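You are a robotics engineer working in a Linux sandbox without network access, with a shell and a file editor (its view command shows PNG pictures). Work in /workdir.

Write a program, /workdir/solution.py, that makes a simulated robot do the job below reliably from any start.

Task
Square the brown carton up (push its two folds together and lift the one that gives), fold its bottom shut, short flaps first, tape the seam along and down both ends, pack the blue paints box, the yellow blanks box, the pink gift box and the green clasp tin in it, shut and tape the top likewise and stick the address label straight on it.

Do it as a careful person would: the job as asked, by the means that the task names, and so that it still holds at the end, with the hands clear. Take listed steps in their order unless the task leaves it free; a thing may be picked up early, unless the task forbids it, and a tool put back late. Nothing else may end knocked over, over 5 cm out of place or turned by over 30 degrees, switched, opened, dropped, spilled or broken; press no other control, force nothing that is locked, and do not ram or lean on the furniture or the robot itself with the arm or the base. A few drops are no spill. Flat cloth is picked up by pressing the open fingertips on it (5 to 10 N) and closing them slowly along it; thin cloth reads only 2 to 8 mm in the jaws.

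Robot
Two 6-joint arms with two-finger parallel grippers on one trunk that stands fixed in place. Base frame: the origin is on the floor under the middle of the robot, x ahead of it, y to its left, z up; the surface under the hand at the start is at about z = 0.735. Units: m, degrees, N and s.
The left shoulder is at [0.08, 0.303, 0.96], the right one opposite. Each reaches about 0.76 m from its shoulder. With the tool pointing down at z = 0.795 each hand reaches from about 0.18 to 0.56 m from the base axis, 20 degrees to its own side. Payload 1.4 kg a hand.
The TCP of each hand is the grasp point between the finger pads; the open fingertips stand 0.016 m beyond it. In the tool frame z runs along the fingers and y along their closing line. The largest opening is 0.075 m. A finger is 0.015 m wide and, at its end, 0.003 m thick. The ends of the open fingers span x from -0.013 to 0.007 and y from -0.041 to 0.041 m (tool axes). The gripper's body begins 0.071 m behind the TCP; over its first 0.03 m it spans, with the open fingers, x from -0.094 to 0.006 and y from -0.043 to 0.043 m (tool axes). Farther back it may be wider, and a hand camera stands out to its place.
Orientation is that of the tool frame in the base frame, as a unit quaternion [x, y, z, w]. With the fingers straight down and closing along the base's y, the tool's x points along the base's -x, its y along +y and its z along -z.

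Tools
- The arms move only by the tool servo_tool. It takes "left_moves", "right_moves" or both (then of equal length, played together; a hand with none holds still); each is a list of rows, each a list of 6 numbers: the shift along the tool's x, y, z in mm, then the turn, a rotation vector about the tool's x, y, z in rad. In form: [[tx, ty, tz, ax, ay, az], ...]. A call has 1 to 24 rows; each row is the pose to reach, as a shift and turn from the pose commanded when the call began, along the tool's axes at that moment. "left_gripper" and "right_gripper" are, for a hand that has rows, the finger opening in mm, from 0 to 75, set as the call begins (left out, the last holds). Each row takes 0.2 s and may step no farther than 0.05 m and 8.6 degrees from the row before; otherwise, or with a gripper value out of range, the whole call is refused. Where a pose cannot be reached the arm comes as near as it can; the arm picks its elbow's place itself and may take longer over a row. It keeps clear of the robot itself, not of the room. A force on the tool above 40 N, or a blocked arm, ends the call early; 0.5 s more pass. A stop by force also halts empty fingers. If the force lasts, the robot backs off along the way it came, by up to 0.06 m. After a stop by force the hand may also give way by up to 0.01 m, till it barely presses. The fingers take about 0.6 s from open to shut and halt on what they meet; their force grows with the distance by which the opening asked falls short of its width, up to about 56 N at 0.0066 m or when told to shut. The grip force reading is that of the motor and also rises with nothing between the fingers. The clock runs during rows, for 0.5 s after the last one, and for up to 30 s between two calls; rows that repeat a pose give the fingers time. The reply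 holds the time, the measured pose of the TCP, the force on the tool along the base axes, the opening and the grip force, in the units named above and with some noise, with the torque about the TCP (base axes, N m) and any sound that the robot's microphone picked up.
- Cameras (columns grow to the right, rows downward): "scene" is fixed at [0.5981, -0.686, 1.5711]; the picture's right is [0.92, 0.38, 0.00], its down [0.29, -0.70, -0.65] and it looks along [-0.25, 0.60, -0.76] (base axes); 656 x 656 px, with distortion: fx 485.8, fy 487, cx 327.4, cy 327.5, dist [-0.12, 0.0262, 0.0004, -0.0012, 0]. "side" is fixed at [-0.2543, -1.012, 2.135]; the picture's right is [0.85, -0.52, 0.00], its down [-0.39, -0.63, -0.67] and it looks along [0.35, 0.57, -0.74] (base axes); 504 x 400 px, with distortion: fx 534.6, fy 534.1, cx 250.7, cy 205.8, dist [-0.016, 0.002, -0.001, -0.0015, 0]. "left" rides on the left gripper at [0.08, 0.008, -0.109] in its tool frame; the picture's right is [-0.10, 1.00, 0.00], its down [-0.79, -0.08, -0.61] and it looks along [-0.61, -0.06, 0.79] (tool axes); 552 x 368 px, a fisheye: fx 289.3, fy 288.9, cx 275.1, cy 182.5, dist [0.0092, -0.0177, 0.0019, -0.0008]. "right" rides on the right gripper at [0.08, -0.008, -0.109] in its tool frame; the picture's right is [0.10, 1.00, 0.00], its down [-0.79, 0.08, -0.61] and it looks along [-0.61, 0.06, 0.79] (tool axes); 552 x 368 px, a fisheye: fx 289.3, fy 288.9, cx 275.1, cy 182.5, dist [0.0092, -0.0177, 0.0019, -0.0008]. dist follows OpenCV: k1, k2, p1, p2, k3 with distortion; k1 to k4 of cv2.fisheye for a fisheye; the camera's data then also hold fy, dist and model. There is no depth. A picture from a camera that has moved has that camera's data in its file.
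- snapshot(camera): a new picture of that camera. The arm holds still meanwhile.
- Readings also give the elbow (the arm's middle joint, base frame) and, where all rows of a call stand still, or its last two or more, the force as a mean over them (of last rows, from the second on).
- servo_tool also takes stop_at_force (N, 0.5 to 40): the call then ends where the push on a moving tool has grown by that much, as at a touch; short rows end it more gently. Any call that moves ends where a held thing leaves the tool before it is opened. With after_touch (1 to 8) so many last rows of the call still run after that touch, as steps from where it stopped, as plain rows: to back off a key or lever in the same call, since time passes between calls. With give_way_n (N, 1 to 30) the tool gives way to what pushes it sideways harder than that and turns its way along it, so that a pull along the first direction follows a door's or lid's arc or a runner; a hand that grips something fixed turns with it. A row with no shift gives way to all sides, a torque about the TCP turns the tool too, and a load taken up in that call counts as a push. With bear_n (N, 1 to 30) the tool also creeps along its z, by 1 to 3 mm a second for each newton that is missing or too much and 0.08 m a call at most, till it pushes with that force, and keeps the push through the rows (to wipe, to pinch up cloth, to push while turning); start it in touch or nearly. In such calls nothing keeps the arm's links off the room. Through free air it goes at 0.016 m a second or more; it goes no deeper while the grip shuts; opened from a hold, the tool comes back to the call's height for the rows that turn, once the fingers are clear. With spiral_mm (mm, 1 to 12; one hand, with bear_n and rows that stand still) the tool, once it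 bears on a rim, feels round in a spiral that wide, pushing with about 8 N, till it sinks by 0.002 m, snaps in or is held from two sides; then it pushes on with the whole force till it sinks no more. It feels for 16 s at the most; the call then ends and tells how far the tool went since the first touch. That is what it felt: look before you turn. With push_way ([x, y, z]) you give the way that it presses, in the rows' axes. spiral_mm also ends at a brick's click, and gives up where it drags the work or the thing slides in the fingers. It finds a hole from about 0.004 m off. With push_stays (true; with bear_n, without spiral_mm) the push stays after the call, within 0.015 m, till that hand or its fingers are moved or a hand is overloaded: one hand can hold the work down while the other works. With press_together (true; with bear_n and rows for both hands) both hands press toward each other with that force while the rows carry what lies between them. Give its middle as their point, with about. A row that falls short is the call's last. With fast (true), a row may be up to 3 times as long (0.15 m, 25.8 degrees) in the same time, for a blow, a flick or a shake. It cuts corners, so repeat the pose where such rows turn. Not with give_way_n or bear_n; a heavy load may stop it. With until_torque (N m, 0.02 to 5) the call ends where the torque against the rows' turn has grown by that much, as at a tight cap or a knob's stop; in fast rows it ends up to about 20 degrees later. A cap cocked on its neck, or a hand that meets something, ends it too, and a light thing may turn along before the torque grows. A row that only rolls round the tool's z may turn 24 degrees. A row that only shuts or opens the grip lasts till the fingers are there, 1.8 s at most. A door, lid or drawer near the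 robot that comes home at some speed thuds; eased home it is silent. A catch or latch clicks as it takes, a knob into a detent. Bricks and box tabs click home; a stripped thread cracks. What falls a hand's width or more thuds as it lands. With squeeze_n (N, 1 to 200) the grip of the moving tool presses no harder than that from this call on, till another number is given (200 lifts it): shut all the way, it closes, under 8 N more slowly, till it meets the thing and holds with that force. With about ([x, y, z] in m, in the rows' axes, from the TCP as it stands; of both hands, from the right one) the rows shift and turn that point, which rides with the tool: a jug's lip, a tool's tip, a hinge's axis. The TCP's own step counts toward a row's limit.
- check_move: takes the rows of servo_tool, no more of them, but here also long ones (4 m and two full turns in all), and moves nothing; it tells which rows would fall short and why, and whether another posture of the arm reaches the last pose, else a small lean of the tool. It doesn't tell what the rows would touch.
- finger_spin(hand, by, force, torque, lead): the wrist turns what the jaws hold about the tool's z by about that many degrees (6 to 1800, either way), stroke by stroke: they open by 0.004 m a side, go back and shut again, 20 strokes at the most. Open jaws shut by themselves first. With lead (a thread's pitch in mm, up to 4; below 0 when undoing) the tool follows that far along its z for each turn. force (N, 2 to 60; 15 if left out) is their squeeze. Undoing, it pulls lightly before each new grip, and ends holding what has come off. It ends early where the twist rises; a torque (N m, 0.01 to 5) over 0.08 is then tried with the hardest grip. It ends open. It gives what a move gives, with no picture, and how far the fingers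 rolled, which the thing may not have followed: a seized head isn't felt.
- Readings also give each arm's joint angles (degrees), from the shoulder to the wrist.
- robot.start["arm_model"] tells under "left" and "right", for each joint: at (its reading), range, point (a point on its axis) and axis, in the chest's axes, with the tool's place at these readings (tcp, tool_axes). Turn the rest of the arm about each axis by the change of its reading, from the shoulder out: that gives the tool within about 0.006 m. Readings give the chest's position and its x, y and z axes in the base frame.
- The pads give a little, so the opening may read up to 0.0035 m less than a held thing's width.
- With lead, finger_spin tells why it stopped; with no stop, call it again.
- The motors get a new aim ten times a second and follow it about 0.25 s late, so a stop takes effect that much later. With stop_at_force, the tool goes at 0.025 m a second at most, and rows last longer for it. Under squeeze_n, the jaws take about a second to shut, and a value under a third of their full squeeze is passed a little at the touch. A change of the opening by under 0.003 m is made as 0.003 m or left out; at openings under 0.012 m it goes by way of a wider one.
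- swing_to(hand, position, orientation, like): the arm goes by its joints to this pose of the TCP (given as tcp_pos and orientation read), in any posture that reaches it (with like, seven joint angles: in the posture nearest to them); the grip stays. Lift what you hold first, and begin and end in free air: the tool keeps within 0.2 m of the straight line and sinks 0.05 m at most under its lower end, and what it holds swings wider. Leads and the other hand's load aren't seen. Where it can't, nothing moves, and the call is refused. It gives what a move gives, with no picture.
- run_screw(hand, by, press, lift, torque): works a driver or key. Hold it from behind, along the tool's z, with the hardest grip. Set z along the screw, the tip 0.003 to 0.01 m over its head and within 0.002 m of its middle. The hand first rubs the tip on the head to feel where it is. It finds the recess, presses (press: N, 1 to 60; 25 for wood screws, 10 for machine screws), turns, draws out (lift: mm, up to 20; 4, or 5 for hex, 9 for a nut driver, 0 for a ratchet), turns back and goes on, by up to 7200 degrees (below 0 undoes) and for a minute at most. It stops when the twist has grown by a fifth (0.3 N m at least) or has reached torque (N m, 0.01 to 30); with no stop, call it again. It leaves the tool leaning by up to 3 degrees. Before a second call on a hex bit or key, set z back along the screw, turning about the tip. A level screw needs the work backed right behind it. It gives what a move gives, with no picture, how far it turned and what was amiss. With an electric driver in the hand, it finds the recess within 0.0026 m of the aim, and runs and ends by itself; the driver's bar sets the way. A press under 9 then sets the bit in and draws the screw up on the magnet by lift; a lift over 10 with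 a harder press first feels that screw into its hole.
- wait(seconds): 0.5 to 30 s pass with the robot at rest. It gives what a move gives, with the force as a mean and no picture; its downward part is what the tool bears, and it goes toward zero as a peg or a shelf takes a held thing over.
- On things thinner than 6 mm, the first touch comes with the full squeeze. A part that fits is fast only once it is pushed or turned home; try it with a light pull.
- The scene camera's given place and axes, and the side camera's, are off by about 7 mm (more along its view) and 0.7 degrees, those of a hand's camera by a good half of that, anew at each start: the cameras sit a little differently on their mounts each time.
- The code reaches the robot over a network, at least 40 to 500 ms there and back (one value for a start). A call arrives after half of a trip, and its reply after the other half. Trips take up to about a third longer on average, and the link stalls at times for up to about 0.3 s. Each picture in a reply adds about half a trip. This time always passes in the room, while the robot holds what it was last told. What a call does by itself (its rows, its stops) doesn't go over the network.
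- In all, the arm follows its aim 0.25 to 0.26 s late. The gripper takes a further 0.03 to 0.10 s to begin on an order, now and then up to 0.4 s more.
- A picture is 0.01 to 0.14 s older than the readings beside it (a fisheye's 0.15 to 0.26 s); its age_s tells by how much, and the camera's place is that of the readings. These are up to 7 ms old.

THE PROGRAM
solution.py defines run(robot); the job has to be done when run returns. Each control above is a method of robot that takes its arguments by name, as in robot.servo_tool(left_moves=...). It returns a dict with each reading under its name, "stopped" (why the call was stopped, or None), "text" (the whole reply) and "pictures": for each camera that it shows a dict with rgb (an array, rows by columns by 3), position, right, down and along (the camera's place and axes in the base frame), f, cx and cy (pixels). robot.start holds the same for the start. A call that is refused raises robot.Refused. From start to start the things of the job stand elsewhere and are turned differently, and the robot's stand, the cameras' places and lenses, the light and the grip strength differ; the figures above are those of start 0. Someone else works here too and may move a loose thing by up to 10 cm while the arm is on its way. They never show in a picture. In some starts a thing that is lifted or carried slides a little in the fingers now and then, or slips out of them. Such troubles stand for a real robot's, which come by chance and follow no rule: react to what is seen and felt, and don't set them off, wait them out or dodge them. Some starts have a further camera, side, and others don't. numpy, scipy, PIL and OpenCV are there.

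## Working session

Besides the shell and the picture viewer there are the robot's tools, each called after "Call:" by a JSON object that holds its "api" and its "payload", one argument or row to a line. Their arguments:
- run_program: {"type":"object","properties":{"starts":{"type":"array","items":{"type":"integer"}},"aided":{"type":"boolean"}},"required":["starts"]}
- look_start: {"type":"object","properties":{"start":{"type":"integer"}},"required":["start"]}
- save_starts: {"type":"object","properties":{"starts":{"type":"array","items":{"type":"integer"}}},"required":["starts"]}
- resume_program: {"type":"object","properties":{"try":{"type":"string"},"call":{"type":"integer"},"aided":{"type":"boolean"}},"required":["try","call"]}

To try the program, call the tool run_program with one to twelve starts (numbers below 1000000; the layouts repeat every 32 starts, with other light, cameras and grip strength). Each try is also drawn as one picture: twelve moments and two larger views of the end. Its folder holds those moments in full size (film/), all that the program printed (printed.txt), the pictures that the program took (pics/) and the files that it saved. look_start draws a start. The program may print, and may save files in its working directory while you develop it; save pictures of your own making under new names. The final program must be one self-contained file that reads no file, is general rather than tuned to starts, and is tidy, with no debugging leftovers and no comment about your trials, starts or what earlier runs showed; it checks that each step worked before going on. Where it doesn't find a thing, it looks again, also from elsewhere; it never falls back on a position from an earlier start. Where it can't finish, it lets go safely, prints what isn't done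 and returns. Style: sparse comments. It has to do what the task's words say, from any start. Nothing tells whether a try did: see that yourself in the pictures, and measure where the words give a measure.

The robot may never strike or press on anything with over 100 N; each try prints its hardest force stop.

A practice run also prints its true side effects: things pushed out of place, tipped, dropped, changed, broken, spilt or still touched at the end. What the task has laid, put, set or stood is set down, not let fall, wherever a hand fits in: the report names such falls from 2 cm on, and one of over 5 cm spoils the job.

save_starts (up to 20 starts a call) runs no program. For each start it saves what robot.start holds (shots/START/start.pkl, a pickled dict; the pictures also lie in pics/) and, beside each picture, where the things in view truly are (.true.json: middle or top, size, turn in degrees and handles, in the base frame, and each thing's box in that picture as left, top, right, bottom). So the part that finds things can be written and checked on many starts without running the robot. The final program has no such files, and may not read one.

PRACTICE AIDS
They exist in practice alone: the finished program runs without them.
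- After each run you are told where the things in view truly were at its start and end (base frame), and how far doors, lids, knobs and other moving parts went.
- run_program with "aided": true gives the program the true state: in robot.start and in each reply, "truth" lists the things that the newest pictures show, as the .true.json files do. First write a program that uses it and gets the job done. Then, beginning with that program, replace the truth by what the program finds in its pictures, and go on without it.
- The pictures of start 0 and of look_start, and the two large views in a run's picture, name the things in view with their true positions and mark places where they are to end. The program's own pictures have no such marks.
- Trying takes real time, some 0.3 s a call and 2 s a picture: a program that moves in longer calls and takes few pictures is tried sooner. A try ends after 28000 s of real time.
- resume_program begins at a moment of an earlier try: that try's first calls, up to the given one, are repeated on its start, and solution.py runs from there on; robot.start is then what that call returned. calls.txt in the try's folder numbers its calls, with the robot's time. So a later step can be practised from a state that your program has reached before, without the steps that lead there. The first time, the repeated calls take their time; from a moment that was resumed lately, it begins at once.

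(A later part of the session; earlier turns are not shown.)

```bash
cd /workdir; cat dev/setup.py dev/work.py
```

```text
from hands import *

SEAM = 112
UPPER_TIP = vec(-0.003, 0.007, 0.016)


def at_fold(C, gap=0.0):
    """The left hand at the fold of the flat carton that stays."""
    return C @ tip((0, 0.185 + gap, 0.004), rx(-38) @ down(), (-0.003, -0.003, 0.016))


def fold_point(angle):
    return vec(0, -0.035, CARD) + rx(-angle) @ vec(0, -2 * HALF_SHORT, 0)


def under_fold(C, angle, gap=0.0):
    """The right hand at the fold that gives, when that has been raised by an angle."""
    R = rx(np.interp(angle, (60, 140), (38, 15))) @ down(0, np.interp(angle, (20, 90), (0, 15)))
    return C @ tip(fold_point(angle) - (0, gap, 0), R, UPPER_TIP)


def pinch(pitch, aside=15):
    return ry(pitch) @ rz(aside) @ down(0, 90, -90)


def on_top_flap(x):
    """The poses from before to round the uppermost bottom flap of the lying carton."""
    middle = tube(x) @ vec(0, 0, 0, 1) * 2 - planar(x) @ vec(0, HALF_SHORT, CARD / 2, 1)
    top = frame(middle[:3], rz(x[2]))
    return [top @ frame((-0.142, 0, 0.022), pinch(42)), top @ frame((-0.095, 0, 0.002), pinch(25))]


class Setup(Hands):
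    """Making room, and raising the flat carton to an open one that stands bottom up."""

    def squaring_room(self, x):
        """The spheres that carton and hands take while it is dragged to x and squared there."""
        C, flat = planar(x), self.seen['flat']
        sweep = [box for s in (0.25, 0.5, 0.75, 1) for box in bulk_of('flat', flat + s * np.r_[x[:2] - flat[:2], wrap(x[2] - flat[2])])]
        lean = [(C @ frame((0, 0.195, 0), rx(-45)) @ frame((0, 0, 0.075)), (0.13, 0.02, 0.075))]
        hands = [self.L.balls(at_fold(C, 0.015), 0), self.R.balls(under_fold(C, 2, 0.015), 0.008)]
        return np.vstack([filling(sweep + lean), *hands])

    def parking(self, reserved):
        """A place where the tape gun can be changed from the hold by which it is fetched to that for taping, with the former."""
        R, boxes, options = self.R, self.space.boxes(('flat', 'gun', *GOODS)), []
        goods, test = [self.space[name] for name in GOODS if name in self.space], self.graspable(R, 'gun')
        hold = next((hold for hold in BY_HANDLE if test(planar(self.seen['gun']) @ hold)), BY_HANDLE[-1])
        for x in itertools.product(np.arange(0.28, 0.66, 0.03), np.arange(-0.62, -0.2, 0.03), (-110, -95, -80, -65, 65, 80, 95, 110)):
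            room = min(R.room(up(planar(x) @ T, high)) for T in (hold, FOR_TAPING) for high in (0, 0.05))
            if room > 3 and x[0] > self.near + 0.06 and x[1] > self.right + 0.07:
                gun = filling(bulk_of('gun', x))
                hand = np.vstack([R.balls(planar(x) @ T, 0.045) for T in (hold, FOR_TAPING)])
                gap = min(clearance(bulk_of('gun', x), reserved), clearance(boxes, np.vstack([gun, hand])) - 0.01)
                crowd = sum(clearance(thing, np.vstack([gun, hand])) < 0.015 for thing in goods)
                options.append((min(gap, 0.03) * 600 + min(room, 12) - 6 * crowd + 20 * min(x[1] - self.right, 0.14), gap, vec(*x)))
        return max(options, key=lambda option: option[0], default=(0, -1, None))[1:] + (hold,)

    def plan_table(self):
        """Choose where the carton is squared and worked on, and where the tape gun waits."""
        self.bench = frame((max(0.43, self.near + 0.09), 0, TABLE), rz(SEAM))
        boxes, spots, least = self.space.boxes(('flat', 'gun', *GOODS)), [], max(0.39, self.near + 0.06)
        self.turning = np.array([(*at(self.bench, p), 0.05) for p in grid(*[np.linspace(-0.12, 0.12, 7)] * 2, 0.03).reshape(-1, 3)
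                                 if np.hypot(*p[:2]) < 0.13])
        for x in itertools.product(least + vec(0, 0.025, 0.05), np.arange(-0.14, 0.1, 0.03), (-10, 0, 10, 20, 30)):
            x = vec(*x)
            poses = on_top_flap(np.r_[x, 0]) + [under_fold(planar(x), a) for a in (2, 90, 140)]
            if min(self.L.room(at_fold(planar(x))), *map(self.R.room, poses)) > 3:
                gap = min(clearance(boxes, self.squaring_room(x)), *(clearance(boxes, self.R.balls(T)) + 0.02 for T in poses[:2]))
                spots.append((np.abs((x - (0.42, -0.02, 3)) / (0.05, 0.06, 20)).sum() - 300 * min(gap, 0.025), x))
        plans = []
        for cost, x in sorted(spots, key=lambda spot: spot[0])[:8]:
            room = np.vstack([self.squaring_room(x), self.turning])
            gap, park, hold = self.parking(room)
            plans.append((cost - 200 * min(gap, 0.02), x, park, hold, room))
            if gap > 0.02:
                break
        _, self.squaring, self.park, self.by_handle, room = min(plans, key=lambda plan: plan[0])
        hands = [self.R.balls(planar(self.park) @ T, 0.045) for T in (self.by_handle, FOR_TAPING)]
        self.reserved = np.vstack([room, filling(bulk_of('gun', self.park)), *hands])

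    def relay_gun(self, x, hold):
        if not self.R.held:
            self.take(self.R, 'gun', hold)
        self.put(self.R, x)

    def clear_table(self):
        """Move the goods out of the way of the work, and the tape gun to where it waits."""
        for name in GOODS:
            self.check_on(name)
        self.plan_table()
        say('plan', self.squaring, self.park)  #dbg
        for turn_no in range(4):
            in_the_way = [name for name in GOODS if clearance(self.space[name], self.reserved) < 0.01]
            moved = [self.attempt(self.restage, name, self.reserved) for name in in_the_way]
            if in_the_way and not any(moved):
                self.attempt(self.slide, in_the_way[turn_no % len(in_the_way)], self.reserved)
        self.attempt(self.take, self.R, 'gun', self.by_handle)
        self.gun_home = self.seen['gun']
        self.attempt(self.relay_gun, self.park, self.by_handle)

    def check_on(self, name):
        """Look for a thing anew if the scene camera shows that it is no longer where it was."""
        pic = self.look('scene')
        fit = self.refit(name, [pic], self.seen[name], 0.015)
        if fit.shown > 0.6 and fit.support < 0.45:
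            self.search(name, pic)

    def see_flat(self):
        self.stand_aside(filling(self.space['flat'])[:, :3], self.arms)
        pic = self.look('scene')
        if not self.note_down('flat', self.refit('flat', [pic], self.seen['flat'], 0.04), 0.7):
            self.search('flat', pic)
        return self.seen['flat']

    def drag_flat(self):
        """Slide the flat carton under two fingertips to where it is squared."""
        for _ in range(5):
            x = self.see_flat()
            by = np.r_[self.squaring[:2] - x[:2], wrap(self.squaring[2] - x[2])]
            if np.abs(by / (0.012, 0.018, 6)).max() < 1:
                return
            by /= np.ceil(abs(by[2]) / 50 + 1e-6)
            line = rz(-x[2] - by[2] / 2)[:, 1]
            line *= min(0.13, 0.095 / (abs(line[0]) + 1e-6))

            def tips(s, high=0.0):
                return {arm: arm.within(tip(at(planar(x + s * by), arm.side * line + (0.011 + high) * UP),
                                            rx(-15 * arm.side) @ down(0, 10))) for arm in self.arms}

            self.travel(tips(0, 0.05), {self.L: 0, self.R: 0})
            self.move(tips(0), step=0.015)
            self.bear({arm: -4 * UP for arm in self.arms})
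            way = [tips(s) for s in np.linspace(0.2, 1, 5)]
            pull = {arm: 1.5 * units((way[-1][arm] - way[-2][arm])[:3, 3]) - 4 * UP for arm in self.arms}
            self.move({arm: [poses[arm] for poses in way] for arm in self.arms}, step=0.015, push=pull)
            self.bear({arm: NONE for arm in self.arms})
            self.move(tips(1, 0.04), step=0.02)
            self.seen['flat'], self.space['flat'] = x + by, bulk_of('flat', x + by)
        raise Failure('the carton does not slide')

    def push_folds(self, C):
        """Push the two folds of the flat carton together until the one that gives rises."""
        L, R = self.arms
        Y = C[:3, 1]
        self.bear({L: -2 * UP, R: -2 * UP})
        self.move({L: at_fold(C), R: under_fold(C, 2)}, rows=10, push={L: -5 * Y - 2 * UP, R: 5 * Y - 2 * UP})
        start = {arm: arm.touch for arm in self.arms}
        self.tell('touch', L, R)  #dbg
        for force, lift in ((14, 0), (18, 0.012), (22, 0.02), (26, 0.026), (28, 0.035)):
            self.move({L: at_fold(C), R: up(under_fold(C, 2), lift)}, rows=3, push={L: -force * Y - 2 * UP, R: force * Y + 0.5 * UP})
            closed, risen = (R.touch - start[R] - L.touch + start[L]) @ Y, (R.touch - start[R])[2]
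            self.tell((force, round(closed, 3), round(risen, 3)), L, R)  #dbg
            if closed > 0.035:
                raise Failure('a fingertip slipped over the fold')
            if risen > 0.022:
                return
        raise Failure('the fold does not rise')

    def raise_fold(self, start, most):
        """Carry the fold that gives up and over, so far beyond square that it springs back to square."""
        L, R = self.arms
        C = planar(self.seen['flat'])
        Y = C[:3, 1]
        L.contact, R.contact = vec(-0.003, -0.003, 0.016), UPPER_TIP
        self.travel({L: up(at_fold(C, 0.015), 0.035), R: up(under_fold(C, start, 0.015), 0.035)}, {L: 0, R: 0.008})
        self.move({L: at_fold(C, 0.015), R: under_fold(C, start, 0.015)}, step=0.01)
        if start < 10:
            self.push_folds(C)
        else:
            self.move({L: at_fold(C), R: under_fold(C, start)}, rows=6, push={L: -2 * Y - 2 * UP, R: Y})
        for angle, aim, share in ((25, 0.185, 1), (45, 0.185, 1), (65, 0.185, 1), (85, 0.185, 1), (100, 0.185, 1), (110, 0.12, 1),
                                  (112, 0.09, 1), (125, 0.11, 1), (most, 0.11, 1), (120, 0.1, 0.4), (95, 0.03, 0)):
            if angle < start:
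                continue
            bracing = L.push.any() and angle < 112
            way, arc = unit(vec(0, aim, 0) - fold_point(angle)), rx(-angle)[:, 2]
            force = C[:3, :3] @ way * min(14, share * min(0.1 + 0.016 * angle, 0.9) / 0.15 / max(way @ arc, 0.05))
            self.move({L: at_fold(C) if bracing else L.within(shifted(at_fold(C), 0.1 * Y + 0.13 * UP)), R: under_fold(C, angle)},
                      step=0.015, push={R: force, L: bracing * (-(force @ Y) * Y - 2 * UP)})
            self.tell(angle, L, R)  #dbg
        self.move({R: shifted(R.goal, 0.03 * UP - 0.04 * Y)})
        L.contact = R.contact = TIP

    def watch(self, shape, x, spread, shift=0.03, turns=(-10, -5, 0, 5, 10), least=0.6):
        """The carton's shape as the scene camera sees it, if need be with the free hands drawn aside."""
        for again in (False, True):
            if again:
                self.stand_aside(shape.corners(x).reshape(-1, 3), [arm for arm in self.arms if not arm.push.any() and not arm.held])
            pic = self.look('scene')
            fit = Fit([pic], shape, seek([pic], shape, x, shift, turns), spread, (9, 6, 4, 3, 2.5))
            self.robot.judge_carton(pic, shape, fit)  #dbg
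            if fit.support > least and fit.shown > (0.3 if again else 0.55):
                return fit.x
        raise Failure('the carton is not as it should be')

    def see_tube(self):
        """Where the lying carton is and how far it has been raised."""
        self.space['flat'] = [(planar(self.seen['flat']) @ frame((0, 0.07, 0.077)), (0.13, 0.17, 0.08))]
        self.stand_aside(filling(self.space['flat'])[:, :3], self.arms)
        pic, shape = self.look('scene'), carton_shape(tube, OPEN)
        starts = [seek([pic], shape, np.r_[self.seen['flat'], shear, OPEN], 0.05, (-10, 0, 10)) for shear in (10, -5, -20, -40, -60, -85)]
        fit = max((Fit([pic], shape, x, (0.03, 0.03, 10, 10, 0, 0, 0, 0), (9, 6, 4, 3, 2.5)) for x in starts), key=lambda f: f.count * f.support)
        self.robot.judge_carton(pic, shape, fit)  #dbg
        if fit.support < 0.6:
            raise Failure('the carton is not as it should be')
        self.seen['flat'], self.space['flat'] = fit.x[:3], carton_bulk(tube(fit.x), OPEN, OPEN)
        return fit.x

    def stand_up(self, x):
        """Pinch the lying carton by a bottom flap and stand it bottom up at the bench."""
        R, (before, around) = self.R, on_top_flap(x)
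        self.travel({R: before}, {R: 0.065})
        self.move({R: around}, step=0.015)
        self.move({R: up(around, 0.02)}, rows=5, jaws={R: 0}, squeeze_n=200)
        self.tell('pinch', R)  #dbg
        if not 0.0012 < R.width < 0.006:
            raise Failure('the flap is not pinched')
        C, D = frame(around[:3, 3], rz(x[2])), self.bench @ frame((0, HALF_SHORT, 0), rz(90))
        way = [C @ frame((0.01, 0, 0.115), pinch(35)), frame((D[0, 3], -0.02, 1.03), rz(-25) @ pinch(65)),
               frame((D[0, 3], -0.07, 1.02), rz(-80) @ pinch(90)), D @ frame((0, 0, 0.26), pinch(100))]
        self.move({R: way}, step=0.025)
        self.move({R: D @ frame((0, 0, 0.222), pinch(95))}, step=0.01)
        self.grip(R, 0.04, rows=3)
        self.move({R: D @ frame((0.003, 0, 0.28), pinch(105))})
        del self.space['flat']
        self.place_carton(up(self.bench, 0.127), OPEN, OPEN)

    def square_up(self):
        """Raise the carton from wherever it has got to, until it stays square, and stand it up."""
        most = 140
        for _ in range(4):
            x = self.see_tube()
            if x[3] > -7:
                return self.stand_up(x)
            if x[3] < -80:
                self.drag_flat()
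            most += min(6, -x[3]) * (x[3] > -25)
            self.raise_fold(2 if x[3] < -80 else 90 + x[3], most)
        raise Failure('the carton does not stay square')

    def place_carton(self, B, upper, lower):
        self.box, self.upper, self.lower = B, upper, lower
        self.space['carton'] = carton_bulk(B, upper, lower)

    def see_carton(self, upper=None, loose=0, **options):
        """The frame of the standing carton, given roughly how its upper flaps stand."""
        high, upper = self.box[2, 3], self.upper if upper is None else upper
        x = np.r_[self.box[:2, 3], heading(self.box[:3, 0]), 0, upper]
        x = self.watch(carton_shape(lambda x: planar(x, high), self.lower), x, (0.03, 0.03, 10, 6 * (loose > 0), *[loose] * 4), **options)
        self.shear = x[3]
        self.place_carton(planar(x, high), x[4:], self.lower)
        return self.box

    def checkpoint(self, tag):  #dbg
        type(self.robot).__name__ == 'Dry' or keep(self, tag)  #dbg

    def tell(self, what, *arms):  #dbg
        say(self.robot.n, what, *['%s lag %s P %s' % (a.name[0], (a.lag * 1000).round(0), a.pressing.round(0)) for a in arms], self.robot.peek())  #dbg
from seal import *

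FLOOR = 0.0085
# For each turn of the carton about its seam, the height of its middle.
POSTURES = {180: 0.127, -90: 0.077, 90: 0.077, 0: 0.053}
# Where each of the goods enters the carton and where it ends: x, x, y, z, and its tilt away from the wall.
STOWAGE = {'blue': (-0.035, -0.058, 0.037, FLOOR, 15), 'yellow': (-0.04, -0.062, -0.037, FLOOR, -15),
           'pink': (-0.04, -0.06, -0.03, FLOOR + GOODS['yellow'][2], -8), 'green': (0.025, 0.024, 0.028, FLOOR, 6)}
LABEL_PINCH, LABEL_SIDE = 0.046, -0.029
LABEL = Shape([('white', [(*p, 0) for p in oblong(-0.057, 0.057, -0.038, 0.038)])])


def on_end(pivot, yaw, arm, gap):
    """One corner of the shut fingertips against an end wall, so that the carton can swing about it."""
    R = rz(yaw + 90 - 90 * arm.side)
    return tip(pivot + R[:, 0] * (END + 0.003 + gap), R @ rx(-30 * arm.side) @ down(180, 40, -120 * arm.side))


class Job(Sealing):
    """Turning the carton over, packing and labelling it."""

    def see_posture(self):
        """How the carton with its shut bottom is turned about its seam, and its place."""
        x = np.r_[self.box[:2, 3], heading(self.box[:3, 0]), 0, OPEN]
        self.stand_aside(filling(self.space['carton'])[:, :3], self.arms)
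        pic, fits = self.look('scene'), []
        for roll, high in POSTURES.items():
            shape = carton_shape(lambda x, T=frame(high * UP, rx(roll)): planar(x) @ T, SHUT)
            fit = Fit([pic], shape, seek([pic], shape, x, 0.08, range(-24, 25, 8)), (0.03, 0.03, 10, 0, 4, 4, 4, 4), (9, 6, 4, 3, 2.5))
            fits.append((fit.count * fit.support, roll, fit, shape))
        _, roll, fit, shape = max(fits, key=lambda f: f[0])
        say('postures', [(f[1], round(f[0])) for f in fits]); self.robot.judge_carton(pic, shape, fit)  #dbg
        if fit.support < 0.6:
            raise Failure('the carton is not as it should be')
        self.place_carton(planar(fit.x) @ frame(POSTURES[roll] * UP, rx(roll)), fit.x[4:], SHUT)
        return roll, fit.x[:3]

    def swing(self, pivot, high, low, yaw):
        """Hang the carton between two fingertips at a pivot, let it swing round and set it down on the bench."""
        def clasp(p, yaw, gap=0.0):
            return {arm: on_end(p, yaw, arm, gap) for arm in self.arms}

        def squeeze(yaw, force):
            return {arm: -arm.side * force * rz(yaw)[:, 0] for arm in self.arms}

        now, spot = heading(self.box[:3, 0]), self.bench[:3, 3]
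        self.travel(clasp(pivot, now, 0.022), {arm: 0 for arm in self.arms})
        self.settle(*self.arms)
        self.move(clasp(pivot, now), step=0.006, push=squeeze(now, 1))
        self.bear(squeeze(now, 6))
        self.tell('clasp', *self.arms)  #dbg
        self.space['carton'] = [(frame(spot + 0.09 * UP, rz(yaw)), (0.112, 0.13, 0.09))]
        self.move(clasp(spot + (high - 0.03) * UP, 98), step=0.012, push=squeeze(98, 6))
        self.move(clasp(spot + high * UP, 98), step=0.008)
        self.move(clasp(spot + high * UP, yaw), rows=8, push=squeeze(yaw, 6))
        self.tell('hung', *self.arms)  #dbg
        self.move(clasp(spot + low * UP, yaw), step=0.009)
        self.tell('down', *self.arms)  #dbg
        self.bear(squeeze(yaw, 0))
        self.move(clasp(spot + low * UP, yaw, 0.022))
        self.box = frame(spot, rz(yaw))

    def turn_upright(self):
        for _ in range(6):
            roll, x = self.see_posture()
            if roll == 0:
                return
            if roll == 180:
                self.swing(at(planar(x), (0, 0.05, 0.121)), 0.205, 0.128, 98)
            else:
                self.swing(at(planar(x), (0, -0.032 * np.sign(roll), 0.075)), 0.14, 0.084, SEAM)
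        raise Failure('the carton does not turn over')

    def fetch(self, name):
        """Take one of the goods as it has to be held for packing, moving it first if that cannot be done where it is."""
        for _ in range(4):
            self.check_on(name)
            hold = self.packing_hold(name, self.seen[name])
            if hold is not None:
                return self.take(self.packer(name), name, hold)
            if not self.restage(name, self.turning):
                self.slide(name, self.turning)
        raise Failure(f'the {WORDS[name]} cannot be taken')

    def stow(self, name):
        arm = self.packer(name)
        if not arm.held:
            self.fetch(name)
        F, (entry, x, y, z, tilt) = up(self.see_carton(loose=4), TABLE - self.box[2, 3]), STOWAGE[name]
        facing = heading(-arm.hold[:3, 0])
        hold = frame(R=rz(90 + 90 * arm.side - facing + wrap(facing, 180) * (name != 'green'))) @ arm.hold

        def pose(x, y, z, share=1.0):
            return F @ frame((x, y, z), rx(tilt * share)) @ hold

        z += 0.025 * abs(np.sin(np.radians(tilt)))
        way = [arm.within(pose(entry, 0, 0.215, 0), 6), arm.within(pose(entry, 0.6 * y, 0.137, 0.6), 4), arm.within(pose(x + 0.002, y, 0.097), 2)]
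        self.travel({arm: way[0]})
        self.settle(arm)
        self.move({arm: way[1:]}, step=0.015)
        self.settle(arm)
        self.tell('in', arm)  #dbg
        self.move({arm: [pose(x + 0.002, y, z + 0.01), pose(x, y, z - 0.002)]}, step=0.011)
        self.tell('set', arm)  #dbg
        if arm.lag[2] > 0.017 or np.hypot(*arm.lag[:2]) > 0.025:
            self.move({arm: way[::-1]}, step=0.02)
            raise Failure(f'the {WORDS[name]} does not go in')
        self.unload(arm)
        self.grip(arm, arm.width + 0.011, rows=3)
        self.move({arm: [pose(x + 0.002, y, z + 0.03), *way[::-1]]}, step=0.02)
        self.tell('out', arm)  #dbg

    def pack(self):
        self.attempt(self.set_straight, SEAM)
        for name in STOWAGE:
            self.stand_aside(filling(self.space['carton'])[:, :3], [self.other(self.packer(name))])
            self.attempt(self.stow, name, tries=4)
            self.checkpoint(name)  #dbg

    def return_gun(self):
        self.attempt(self.relay_gun, self.gun_home, self.by_handle)

    def peel_label(self):
        """Pinch the label's free end and lift it off the feeder; gives the hold."""
        L = self.L
        self.check_on('label')
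        pic = self.peer(L, vec(*self.seen['label'][:2], TABLE + LABEL_HIGH))
        if pic and not self.note_down('label', self.refit('label', [pic], self.seen['label'], 0.025), 0.5, 0.3):
            self.search('label')
        A, roomy = planar(self.seen['label'], TABLE + LABEL_HIGH), self.roomy(L, 0.026, ('label',))
        holds = [tip((-LABEL_PINCH, 0, 0), down(yaw, lean, -90)) for lean in (65, 72, 57, 50) for yaw in (0, 12, -12, 24, -24)]
        hold = next((h for h in holds if all(roomy(A @ h @ frame((0, 0, -back)), 3, 0.01) for back in (0, 0.05))), holds[0])
        self.travel({L: A @ hold @ frame((0, 0, -0.05))}, {L: 0.026})
        self.move({L: A @ hold @ frame((0, 0, -0.025))}, step=0.015)
        self.settle(L)
        self.move({L: A @ hold}, step=0.008)
        self.grip(L, 0, rows=6)
        self.tell(('label', L.width), L)  #dbg
        self.move({L: up(A @ hold, 0.02)}, step=0.006)
        self.move({L: L.within(up(A @ hold @ frame((0, 0, -0.02)), 0.07))}, step=0.012)
        return hold

    def stick_label(self):
        L, R = self.arms
        self.set_straight(SEAM)
        hold = self.peel_label()
        self.checkpoint('peeled')  #dbg
        B = self.see_carton()
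        A = B @ frame((0, LABEL_SIDE, TOP), rz(180))

        def dab(x, high=0.0):
            return B @ tip((x, LABEL_SIDE, TOP + high), down(0, 35))

        self.travel({L: up(A @ hold, 0.08)})
        self.settle(L)
        self.move({L: [up(A @ hold, 0.04), up(A @ hold, 0.006)]}, step=0.008)
        self.travel({R: dab(-0.04, 0.04)}, {R: 0.036})
        for x in (-0.04, -0.005):
            self.move({R: [dab(x, 0.015), dab(x)]}, step=0.01, push={R: NONE})
            self.bear({R: -6 * UP})
        self.grip(L, 0.008, rows=3)
        self.move({L: shifted(L.goal, 0.05 * B[:3, 0])}, step=0.008)
        self.move({L: L.within(shifted(L.goal, 0.04 * B[:3, 0] + 0.055 * UP))})
        self.stand_aside(at(B, TOP * UP)[None], [L])
        for width, xs in ((0.056, (0.02, 0.046, -0.02, -0.046)), (0.016, (-0.046, -0.015, 0.015, 0.046))):
            for x in xs:
                self.move({R: up(R.goal, 0.012)}, rows=2, push={R: NONE})
                self.move({R: [dab(x, 0.012), dab(x)]}, step=0.012, jaws={R: width})
                self.bear({R: -6 * UP})
        self.move({R: up(R.goal, 0.05)}, rows=3, push={R: NONE})
        self.stand_aside(at(B, TOP * UP)[None], [R])

    def stand_bottom_up(self):
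        self.attempt(self.drag_flat)
        self.attempt(self.square_up, tries=4)

    def steps(self):
        return (('finding the things', lambda: self.attempt(self.get_bearings)),
                ('making room', self.clear_table),
                ('squaring the carton', self.stand_bottom_up),
                ('shutting and taping the bottom', lambda: self.seal(False)),
                ('turning the carton upright', lambda: self.attempt(self.turn_upright)),
                ('packing', self.pack),
                ('shutting and taping the top', lambda: self.seal(True)),
                ('putting the tape gun back', self.return_gun),
                ('labelling', lambda: self.attempt(self.stick_label, tries=1)))
```

```bash
cd /workdir; cat dev/things.py dev/hands.py dev/harness.py
```

```text
from see import *

HALF_LONG, HALF_SHORT, HALF_HIGH, FLAP, CARD = 0.11, 0.075, 0.052, 0.076, 0.0035
GOODS = {'blue': (0.095, 0.045, 0.038), 'yellow': (0.085, 0.05, 0.034), 'pink': (0.07, 0.05, 0.028), 'green': (0.047, 0.047, 0.034)}
LABEL_HIGH = 0.075
OPEN, SHUT = (0, 0, 0, 0), (90, 90, 90, 90)


def flat_faces():
    """The carton lying flat: the fold that gives at -y, the bottom flaps at -x."""
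    def face(x0, x1, y0, y1):
        return 'card', [(x, y, np.interp(y, (0.035, 0.185), (0.0128, 0.007))) for x, y in oblong(x0, x1, y0, y1)]

    faces = [face(-0.051, 0.051, -0.185, 0.035), face(-0.047, 0.047, 0.035, 0.185)]
    for s in (-1, 1):
        faces += [face(s * 0.051, s * 0.127, -0.182, 0.032), face(s * 0.047, s * 0.123, 0.038, 0.182)]
    return faces


def carton_faces(shear, upper, lower):
    """Walls and flaps about the walls' middle; the flaps' angles count inward and are those at +x, -x, +y and -y."""
    across, faces = rz(-shear)[:, 1] * HALF_SHORT, []
    ends = ((1, -1), (1, 1)), ((-1, 1), (-1, -1)), ((1, 1), (-1, 1)), ((-1, -1), (1, -1))
    for pair, high, above, below in zip(ends, (0.047, 0.047, 0.051, 0.051), upper, lower):
        a, b = (vec(i * HALF_LONG, 0, 0) + j * across for i, j in pair)
        along = unit(b - a)
        out = vec(along[1], -along[0], 0)
        a, b = a + (out - along) * CARD / 2, b + (out + along) * CARD / 2
        faces.append([a - high * UP, b - high * UP, b + high * UP, a + high * UP])
        for way, angle in ((UP, np.radians(above)), (-UP, np.radians(below))):
            p, q = a + 0.004 * along + high * way, b - 0.004 * along + high * way
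            flap = (FLAP + CARD / 2 * np.sin(angle)) * (np.cos(angle) * way - np.sin(angle) * out)
            faces.append([p, q, q + flap, p + flap])
    return np.array(faces)


def carton_shape(pose, lower):
    """The carton by x, y, yaw, shear and the angles of its upper flaps; pose gives its frame from them."""
    return Shape([('card', face) for face in carton_faces(0, OPEN, lower)], lambda x: at(pose(x), carton_faces(x[3], x[4:], lower)))


def carton_bulk(B, upper, lower):
    boxes = [(B, (0.112, 0.077, 0.053))]
    for k, face in enumerate(at(B, carton_faces(0, upper, lower))):
        if k % 3:
            along, out = face[1] - face[0], face[3] - face[0]
            R = np.column_stack([unit(along), unit(out), unit(np.cross(along, out))])
            boxes.append((frame(face.mean(0), R), (np.linalg.norm(along) / 2, FLAP / 2, CARD / 2)))
    return boxes


def tube(x):
    """The frame of the carton that lies where the flat one lay and has been raised to a shear."""
    middle = rx(-x[3]) @ vec(0, 0, HALF_SHORT) + (0, HALF_SHORT, CARD / 2)
    return planar(x) @ frame(middle, np.array([(0, 0, 1), (1, 0, 0), (0, 1, 0)]))


def goods_faces(tint):
    long, wide, high = GOODS[tint]
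    return prism(tint, circle(0, 0, long / 2) if long == wide else oblong(-long / 2, long / 2, -wide / 2, wide / 2), 0, high)


SHAPES = {tint: Shape(goods_faces(tint)) for tint in GOODS}
SHAPES['flat'] = Shape(flat_faces())
SHAPES['gun'] = Shape(prism('red', oblong(-0.189, -0.06, -0.0374, -0.0174), 0.016, 0.043) + prism('roll', circle(0, 0, 0.0535), 0.006, 0.054)
                      + [('red', [(*p, 0.0545) for p in circle(0, 0, 0.036)])])
SHAPES['label'] = Shape([('white', [(*p, LABEL_HIGH) for p in oblong(-0.057, 0.057, -0.038, 0.038)])]
                        + prism('dark', oblong(-0.024, 0.084, -0.059, 0.059), 0, 0.0726))

# The room that each thing takes, as boxes (middle, half sizes) in its own frame.
BULK = {tint: [((0, 0, size[2] / 2), np.divide(size, 2))] for tint, size in GOODS.items()}
BULK['flat'] = [((0, 0, 0.006), (0.127, 0.185, 0.007))]
BULK['gun'] = [((-0.124, -0.027, 0.023), (0.066, 0.012, 0.022)), ((0, 0, 0.029), (0.05, 0.05, 0.029)),
               ((0.078, -0.025, 0.029), (0.04, 0.046, 0.029))]
BULK['label'] = [((0.03, 0, 0.038), (0.056, 0.06, 0.038)), ((0, 0, 0.07), (0.057, 0.038, 0.007))]


def bulk_of(name, x):
    return [(planar(x) @ frame(middle), half) for middle, half in BULK[name]]
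from eyes import *

GRIP_WIDTH = {'gun': 0.022, **{tint: size[1] for tint, size in GOODS.items()}}
BY_HANDLE = [tip((-0.114, -0.0274, 0.007 + lean / 9000), down(0, lean)) for lean in (0, 15, 28)]
FOR_TAPING = frame((-0.089, -0.0274, 0.023), down(180))
ROLLER = vec(0.105, -0.0594, 0.029)
PACKING_LEANS, ANY_LEANS = {'blue': 30, 'yellow': 30, 'pink': 30, 'green': 10}, (10, 0, 20, 30, -12, 38, -25)


def holds(name, leans):
    """Tool poses in the frame of one of the goods."""
    turns = range(0, 360, 20 if name == 'green' else 180)
    return [tip((0, 0, 0.009 + abs(lean) / 7000), down(yaw, lean)) for lean in leans for yaw in turns]


class Hands(Eyes):
    """Picking things up and putting them down."""

    def attempt(self, step, *args, tries=3, arms=None):
        for left in reversed(range(tries)):
            try:
                return step(*args)
            except (Failure, self.robot.Refused) as trouble:
                say('!!', step.__name__, args[:1], trouble); say(traceback.format_exc()[-500:])  #dbg
                self.withdraw(arms or self.arms)
                if not left:
                    raise Failure(str(trouble))

    def withdraw(self, arms):
        """Stop pushing, let go of what is only pinched and draw the hands back a little."""
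        for arm in arms:
            if arm.held and arm.width < GRIP_WIDTH.get(arm.held, 0) - 0.012:
                self.unload(arm)
            arm.contact = arm.contact if arm.held else TIP
            try:
                self.move({arm: arm.goal}, push={arm: NONE}, rows=3, jaws=None if arm.held else {arm: max(arm.width + 0.012, 0.03)})
                if self.space.ruler()(arm.balls()) < 0.03:
                    self.move({arm: arm.within(up(arm.goal if arm.held else arm.goal @ frame((0, 0, -0.04)), 0.03))}, step=0.015)
            except Failure:
                pass

    def load(self, arm, name, hold):
        arm.held, arm.hold = name, hold
        arm.cargo = placed(inv(hold), filling([(frame(middle), half) for middle, half in BULK[name]]))
        arm.weight, heavy, contact = (4.6, (-0.017, -0.014, 0.029), ROLLER) if name == 'gun' else (0.8, (0, 0, 0.017), NONE)
        arm.heavy, arm.contact = at(inv(hold), heavy), at(inv(hold), contact)

    def unload(self, arm):
        arm.held, arm.weight, arm.cargo, arm.contact = None, 0.0, Arm.cargo, TIP

    def graspable(self, arm, name):
        """A test of whether the hand can come down to a tool pose on this thing."""
        roomy = self.roomy(arm, GRIP_WIDTH[name] + 0.022, (name, 'flat'))
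        return lambda T: roomy(T, 3, 0.004) and roomy(arm.within(up(T, 0.08)), 1, 0.015) and arm.room(up(T, 0.035)) > -1

    def take(self, arm, name, hold):
        x, width = self.seen[name], GRIP_WIDTH[name]
        self.travel({arm: arm.within(up(planar(x) @ hold, 0.08))}, {arm: width + 0.024})
        self.settle(arm)
        found = self.note_down(name, self.refit(name, [self.look(arm.name)], x, 0.025), 0.5, 0.3)
        if not found:
            self.stand_aside(vec(*x[:2], TABLE)[None], [arm])
            self.search(name)
        T = planar(self.seen[name]) @ hold
        if not found or not self.roomy(arm, width + 0.02, (name, 'flat'))(T, -1, -0.004):
            raise Failure(f'the {WORDS[name]} is not where it was')
        self.move({arm: arm.within(up(T, 0.04), 0)})
        self.settle(arm)
        self.move({arm: T}, step=0.015)
        self.grip(arm, 0, 200 if name == 'gun' else 30, rows=4)
        say(self.robot.n, 'took', name, arm.width, arm.lag)  #dbg
        if not -0.009 < arm.width - width < 0.003:
            raise Failure(f'the {WORDS[name]} is not held well')
        self.load(arm, name, inv(planar(self.seen[name])) @ arm.pose)
        self.move({arm: [up(T, 0.02), arm.within(up(T, 0.075))]}, step=0.02)
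        del self.space[name]

    def put(self, arm, x):
        name, T = arm.held, planar(x) @ arm.hold
        self.travel({arm: arm.within(up(T, 0.07))})
        self.move({arm: up(T, 0.02)}, step=0.02)
        self.settle(arm)
        for height in (0.008, 0.002, -0.004, -0.009, -0.014):
            self.move({arm: up(T, height)})
            if arm.pose[2, 3] - arm.goal[2, 3] > 0.004:
                break
        self.unload(arm)
        self.move({arm: up(arm.goal, arm.pose[2, 3] - arm.goal[2, 3])})
        self.grip(arm, GRIP_WIDTH[name] + 0.024, rows=3)
        self.seen[name], self.space[name] = vec(*x), bulk_of(name, x)
        self.move({arm: [arm.within(up(T, 0.035), 0), arm.within(up(T, 0.08))]})
        self.note_down(name, self.refit(name, [self.look(arm.name)], x, 0.025), 0.5, 0.3)

    def on_table(self, name, x):
        """Whether all of a thing would be on the table there."""
        P = filling(bulk_of(name, x))
        return P[:, 0].min() > self.near + 0.03 and P[:, 1].min() > self.right + 0.03

    def packer(self, name):
        return self.R if name == 'green' else self.L

    def packing_hold(self, name, x, test=None):
        arm = self.packer(name)
        test = test or self.graspable(arm, name)
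        for off in (0, -5, 5):
            usable = [hold for hold in holds(name, [PACKING_LEANS[name] + off]) if test(planar(x) @ hold)]
            if usable:
                return max(usable, key=lambda hold: arm.room(planar(x) @ hold))
        return None

    def staging(self, name, reserved):
        """A hold and a place to which one of the goods can be moved so that it is out of the way and easy to pack."""
        arm, x, others = self.packer(name), self.seen[name], self.space.boxes((name,))
        test = self.graspable(arm, name)
        usable = [hold for hold in holds(name, ANY_LEANS) if test(planar(x) @ hold)]
        spots = []
        for p in grid(np.arange(self.near + 0.05, 0.66, 0.03), arm.side * np.arange(0.1, 0.66, 0.03)).reshape(-1, 3) if usable else ():
            facing = heading(p - (0.06, 0.3 * arm.side, 0))
            for yaw in x[2] + wrap(facing + vec(0, 30, -30, 60, -60) - x[2], 180) if name != 'green' else x[2:]:
                spot = vec(p[0], p[1], yaw)
                gap = min(clearance(others, filling(bulk_of(name, spot))), clearance(bulk_of(name, spot), reserved) + 0.015)
                if gap > 0.022 and self.on_table(name, spot):
                    spots.append((np.hypot(*(spot - x)[:2]) + abs(wrap(yaw - facing, 180)) / 600 - 4 * min(gap, 0.05), spot))
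        best = None, None
        for _, spot in sorted(spots, key=lambda s: s[0])[:60]:
            hold = next((hold for hold in usable if test(planar(spot) @ hold)), None)
            if hold is not None and self.packing_hold(name, spot, test) is not None:
                return hold, spot
            if hold is not None and best[0] is None:
                best = hold, spot
        return best

    def slide(self, name, reserved):
        """Slide one of the goods that cannot be grasped where it stands under a fingertip to where it can."""
        arm, x = self.packer(name), self.seen[name]
        roomy, test, others = self.roomy(arm, 0, (name,)), self.graspable(arm, name), self.space.boxes((name,))
        inward, options = unit(vec(0.06 - x[0], 0.3 * arm.side - x[1], 0)), []
        for aside, far in itertools.product((0, 25, -25, 55, -55, 90, -90), (0.05, 0.09)):
            shift = rz(aside) @ inward * far
            gap = min(clearance(others, filling(bulk_of(name, x + s * shift))) for s in (0.5, 1))
            gain = min(gap, 0.015) * 3000 + 30 * any(test(planar(x + shift) @ hold) for hold in holds(name, ANY_LEANS))
            for lean, roll, inset in itertools.product((20, 35, 50, 65, 75), (0, 90, -90), (0, 0.012)):
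                T = tip(vec(x[0], x[1], TABLE + GOODS[name][2]) + inset * inward, down(heading(-inward), lean, roll))
                if self.on_table(name, x + shift) and all(roomy(shifted(T, d), 0, 0.004) for d in (NONE, shift)):
                    options.append((gain + min(arm.room(T), 6) * 5 - lean / 4 + 100 * shift @ inward - 500 * inset, T, shift))
        if not options:
            raise Failure(f'the {WORDS[name]} is out of reach')
        _, T, shift = max(options, key=lambda option: option[0])
        say('slide', name, shift, arm.angles(T))  #dbg
        self.travel({arm: arm.within(shifted(T, 0.03 * inward + 0.05 * UP), 1)}, {arm: 0})
        self.move({arm: [arm.within(up(T, 0.02), -1), T]}, step=0.012)
        self.bear({arm: -3.5 * UP})
        self.move({arm: shifted(T, shift)}, step=0.012, push={arm: unit(shift) - 3.5 * UP})
        self.bear({arm: NONE})
        self.move({arm: arm.within(up(arm.goal, 0.05))})
        self.seen[name], self.space[name] = x + shift, bulk_of(name, x + shift)
        self.stand_aside(vec(*x[:2], TABLE)[None], [arm])
        self.search(name)

    def restage(self, name, reserved):
        arm = self.packer(name)
        hold, spot = (arm.hold, self.spot) if arm.held else self.staging(name, reserved)
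        if hold is None:
            return False
        self.spot = spot
        if not arm.held:
            self.take(arm, name, hold)
        self.put(arm, spot)
        return True
import pickle, os, sys, time, traceback
import numpy as np
np.set_printoptions(precision=3,suppress=True,linewidth=200)
_log=None
def say(*a):
    global _log
    if _log is None: _log=open('log.txt','w')
    print(*a,file=_log,flush=True)
class Spy:
    """Counts calls, logs replies and keeps the newest truth."""
    def __init__(s,robot,n=0):
        s._r=robot; s.start=robot.start; s.Refused=robot.Refused; s.n=n; s.truth={}; s.log=[]; s._take(robot.start)
    def _take(s,r):
        for t in r.get('truth') or []: s.truth[t['name']]=dict(t,n=s.n)
    def __getattr__(s,name):
        if name.startswith('__'): raise AttributeError(name)
        f=getattr(s._r,name)
        def g(**k):
            r=f(**k); s.n+=1; s._take(r); s.last=r
            extra=[l for l in r['text'].split('\n') if not l.startswith(('clock','left_','right_','chest','left joints','right joints','stops so far','stopped in row'))]
            if name!='snapshot' and (extra or r.get('stopped')): say('  [%d]'%s.n,name,r.get('stopped'),extra)
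            return r
        return g
    def saw(s,c,pic):
        import cv2
        os.makedirs('snaps',exist_ok=True); p=s.last['pictures'][c]
        pickle.dump(({k:v for k,v in p.items() if k!='rgb'},pic.T,pic.blind.astype(np.float32),pic.cast,s.last.get('truth')),open(f'snaps/{s.n:04d}_{c}.pkl','wb')); cv2.imwrite(f'snaps/{s.n:04d}_{c}.png',p['rgb'][:,:,::-1])
    def judge(s,name,fit):
        import vt
        x=vt.true_x(s.truth,name); d=None if x is None else np.r_[(fit.x-x)[:2]*1000,vt.wrap((fit.x-x)[2],vt.SIGNS[name][3] or 1e-9)].round(1)
        say(s.n,'saw',name,fit.x,'%.2f/%d'%(fit.support,fit.count),'err',d)
    def peek(s):
        if not getattr(s,'peeking',0): return ''
        s.snapshot(camera='scene'); return s.carton()
    def gun(s,arm,B):
        if not getattr(s,'peeking',0): return ''
        import seal as M
        s.snapshot(camera='scene'); t=s.truth.get('red tape gun')
        if not t or t['n']!=s.n or not t.get('handles'): return s.carton()
        G=arm.pose@M.inv(arm.hold); c=M.vec(*t['centre']); d=M.unit(M.vec(*t['handles'][0])-c); m=G[:3,:3]@M.unit(M.vec(-.093,-.018,0))
        T=M.frame(c,M.Rot.from_rotvec(np.cross(m,d)).as_matrix()@G[:3,:3]); a=s.truth.get('brown carton')
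        Bt=B
        if a and a['n']==s.n:
            c=min((M.vec(*a['centre'])+M.rz(a['yaw'])@M.vec(0,k,0) for k in (.075,-.075)),key=lambda c:np.linalg.norm(c-B[:3,3])); h=M.heading(B[:3,0])
            Bt=M.frame(c,M.rz(h+M.wrap(a['yaw']-h,180)))
        X=(M.inv(Bt)@T)[:3,0]
        return 'TRUE %s tilt %.0f'%(((M.at(M.inv(Bt)@T,(.142,-.05,0))-(0,0,.053))*1000).round(0),np.degrees(np.arctan2(-X[2],-X[0])))
    def judge_carton(s,pic,shape,fit):
        import vt,cv2
        im=vt.show(pic,shape,fit.x); os.makedirs('fits',exist_ok=True)
        cv2.imwrite(f'fits/{s.n:04d}.jpg',vt.crop(im,pic,shape.corners(fit.x).reshape(-1,3).mean(0),130))
        say(s.n,'carton',fit.x[:2],fit.x[2:].round(0),'%.2f/%d shown %.2f'%(fit.support,fit.count,fit.shown),'|',s.carton())
    def __getstate__(s): return {}
    def __setstate__(s,d): pass
    def carton(s):
        o=[]
        for k,t in s.truth.items():
            if 'carton' in k and t['n']>=s.n-2:
                k=k.replace('brown carton','').strip()
                if 'now' in t: abs(t['now'])>2.5 and o.append(''.join(w[0] for w in k.split())+('k' if k.startswith('back') else '')+'=%g'%t['now'])
                elif not k: o.append('C%s y%g t%g'%(t['centre'],t['yaw'],t['tilt']))
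                else: pass
        return ' '.join(sorted(o))
def keep(g,tag=''):
    os.makedirs('ck',exist_ok=True); pickle.dump(g,open(f'ck/{g.robot.n}.pkl','wb')); say(f'== checkpoint {g.robot.n} {tag}')
def again(robot,run,n):
    g=pickle.load(open(f'/workdir/runs/{run}/ck/{n}.pkl','rb')); g.robot=Spy(robot,n)
    import rig
    if not hasattr(g,'space'): g.space=rig.Space()
    if type(robot).__name__=='Dry': robot.adopt(g,run,n)
    return g
def guarded(f):
    def run(robot):
        t=time.time(); trace()
        try: f(robot)
        except Exception: say(traceback.format_exc()); print('EXC',traceback.format_exc()[-600 if type(robot).__name__=='Dry' else -90:])
        say('real time',round(time.time()-t))
    return run

def trace():
    import rig
    plain=rig.Rig.send; f=open('trace.txt','w')
    def send(g,orders,jaws=None,**k):
        n=g.robot.n; aims={a:a.aim.copy() for a in orders}; plain(g,orders,jaws,**k); ok=1
        who=[x.name for x in traceback.extract_stack()[-6:-1] if x.name not in('run','<module>','<genexpr>','<lambda>')]
        for a in orders: print(n+1,g.robot.n,'/'.join(who[-3:]),a.name[0],len(orders[a]),'ok' if ok else 'STOP','q',aims[a].round(0),'dq',(a.link(a.motor,a.way)-aims[a]).round(1),'push',a.push.round(1),'P',a.pressing.round(1),'F',a.force,'w',a.width,file=f,flush=True)
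        return ok
    rig.Rig.send=send
```

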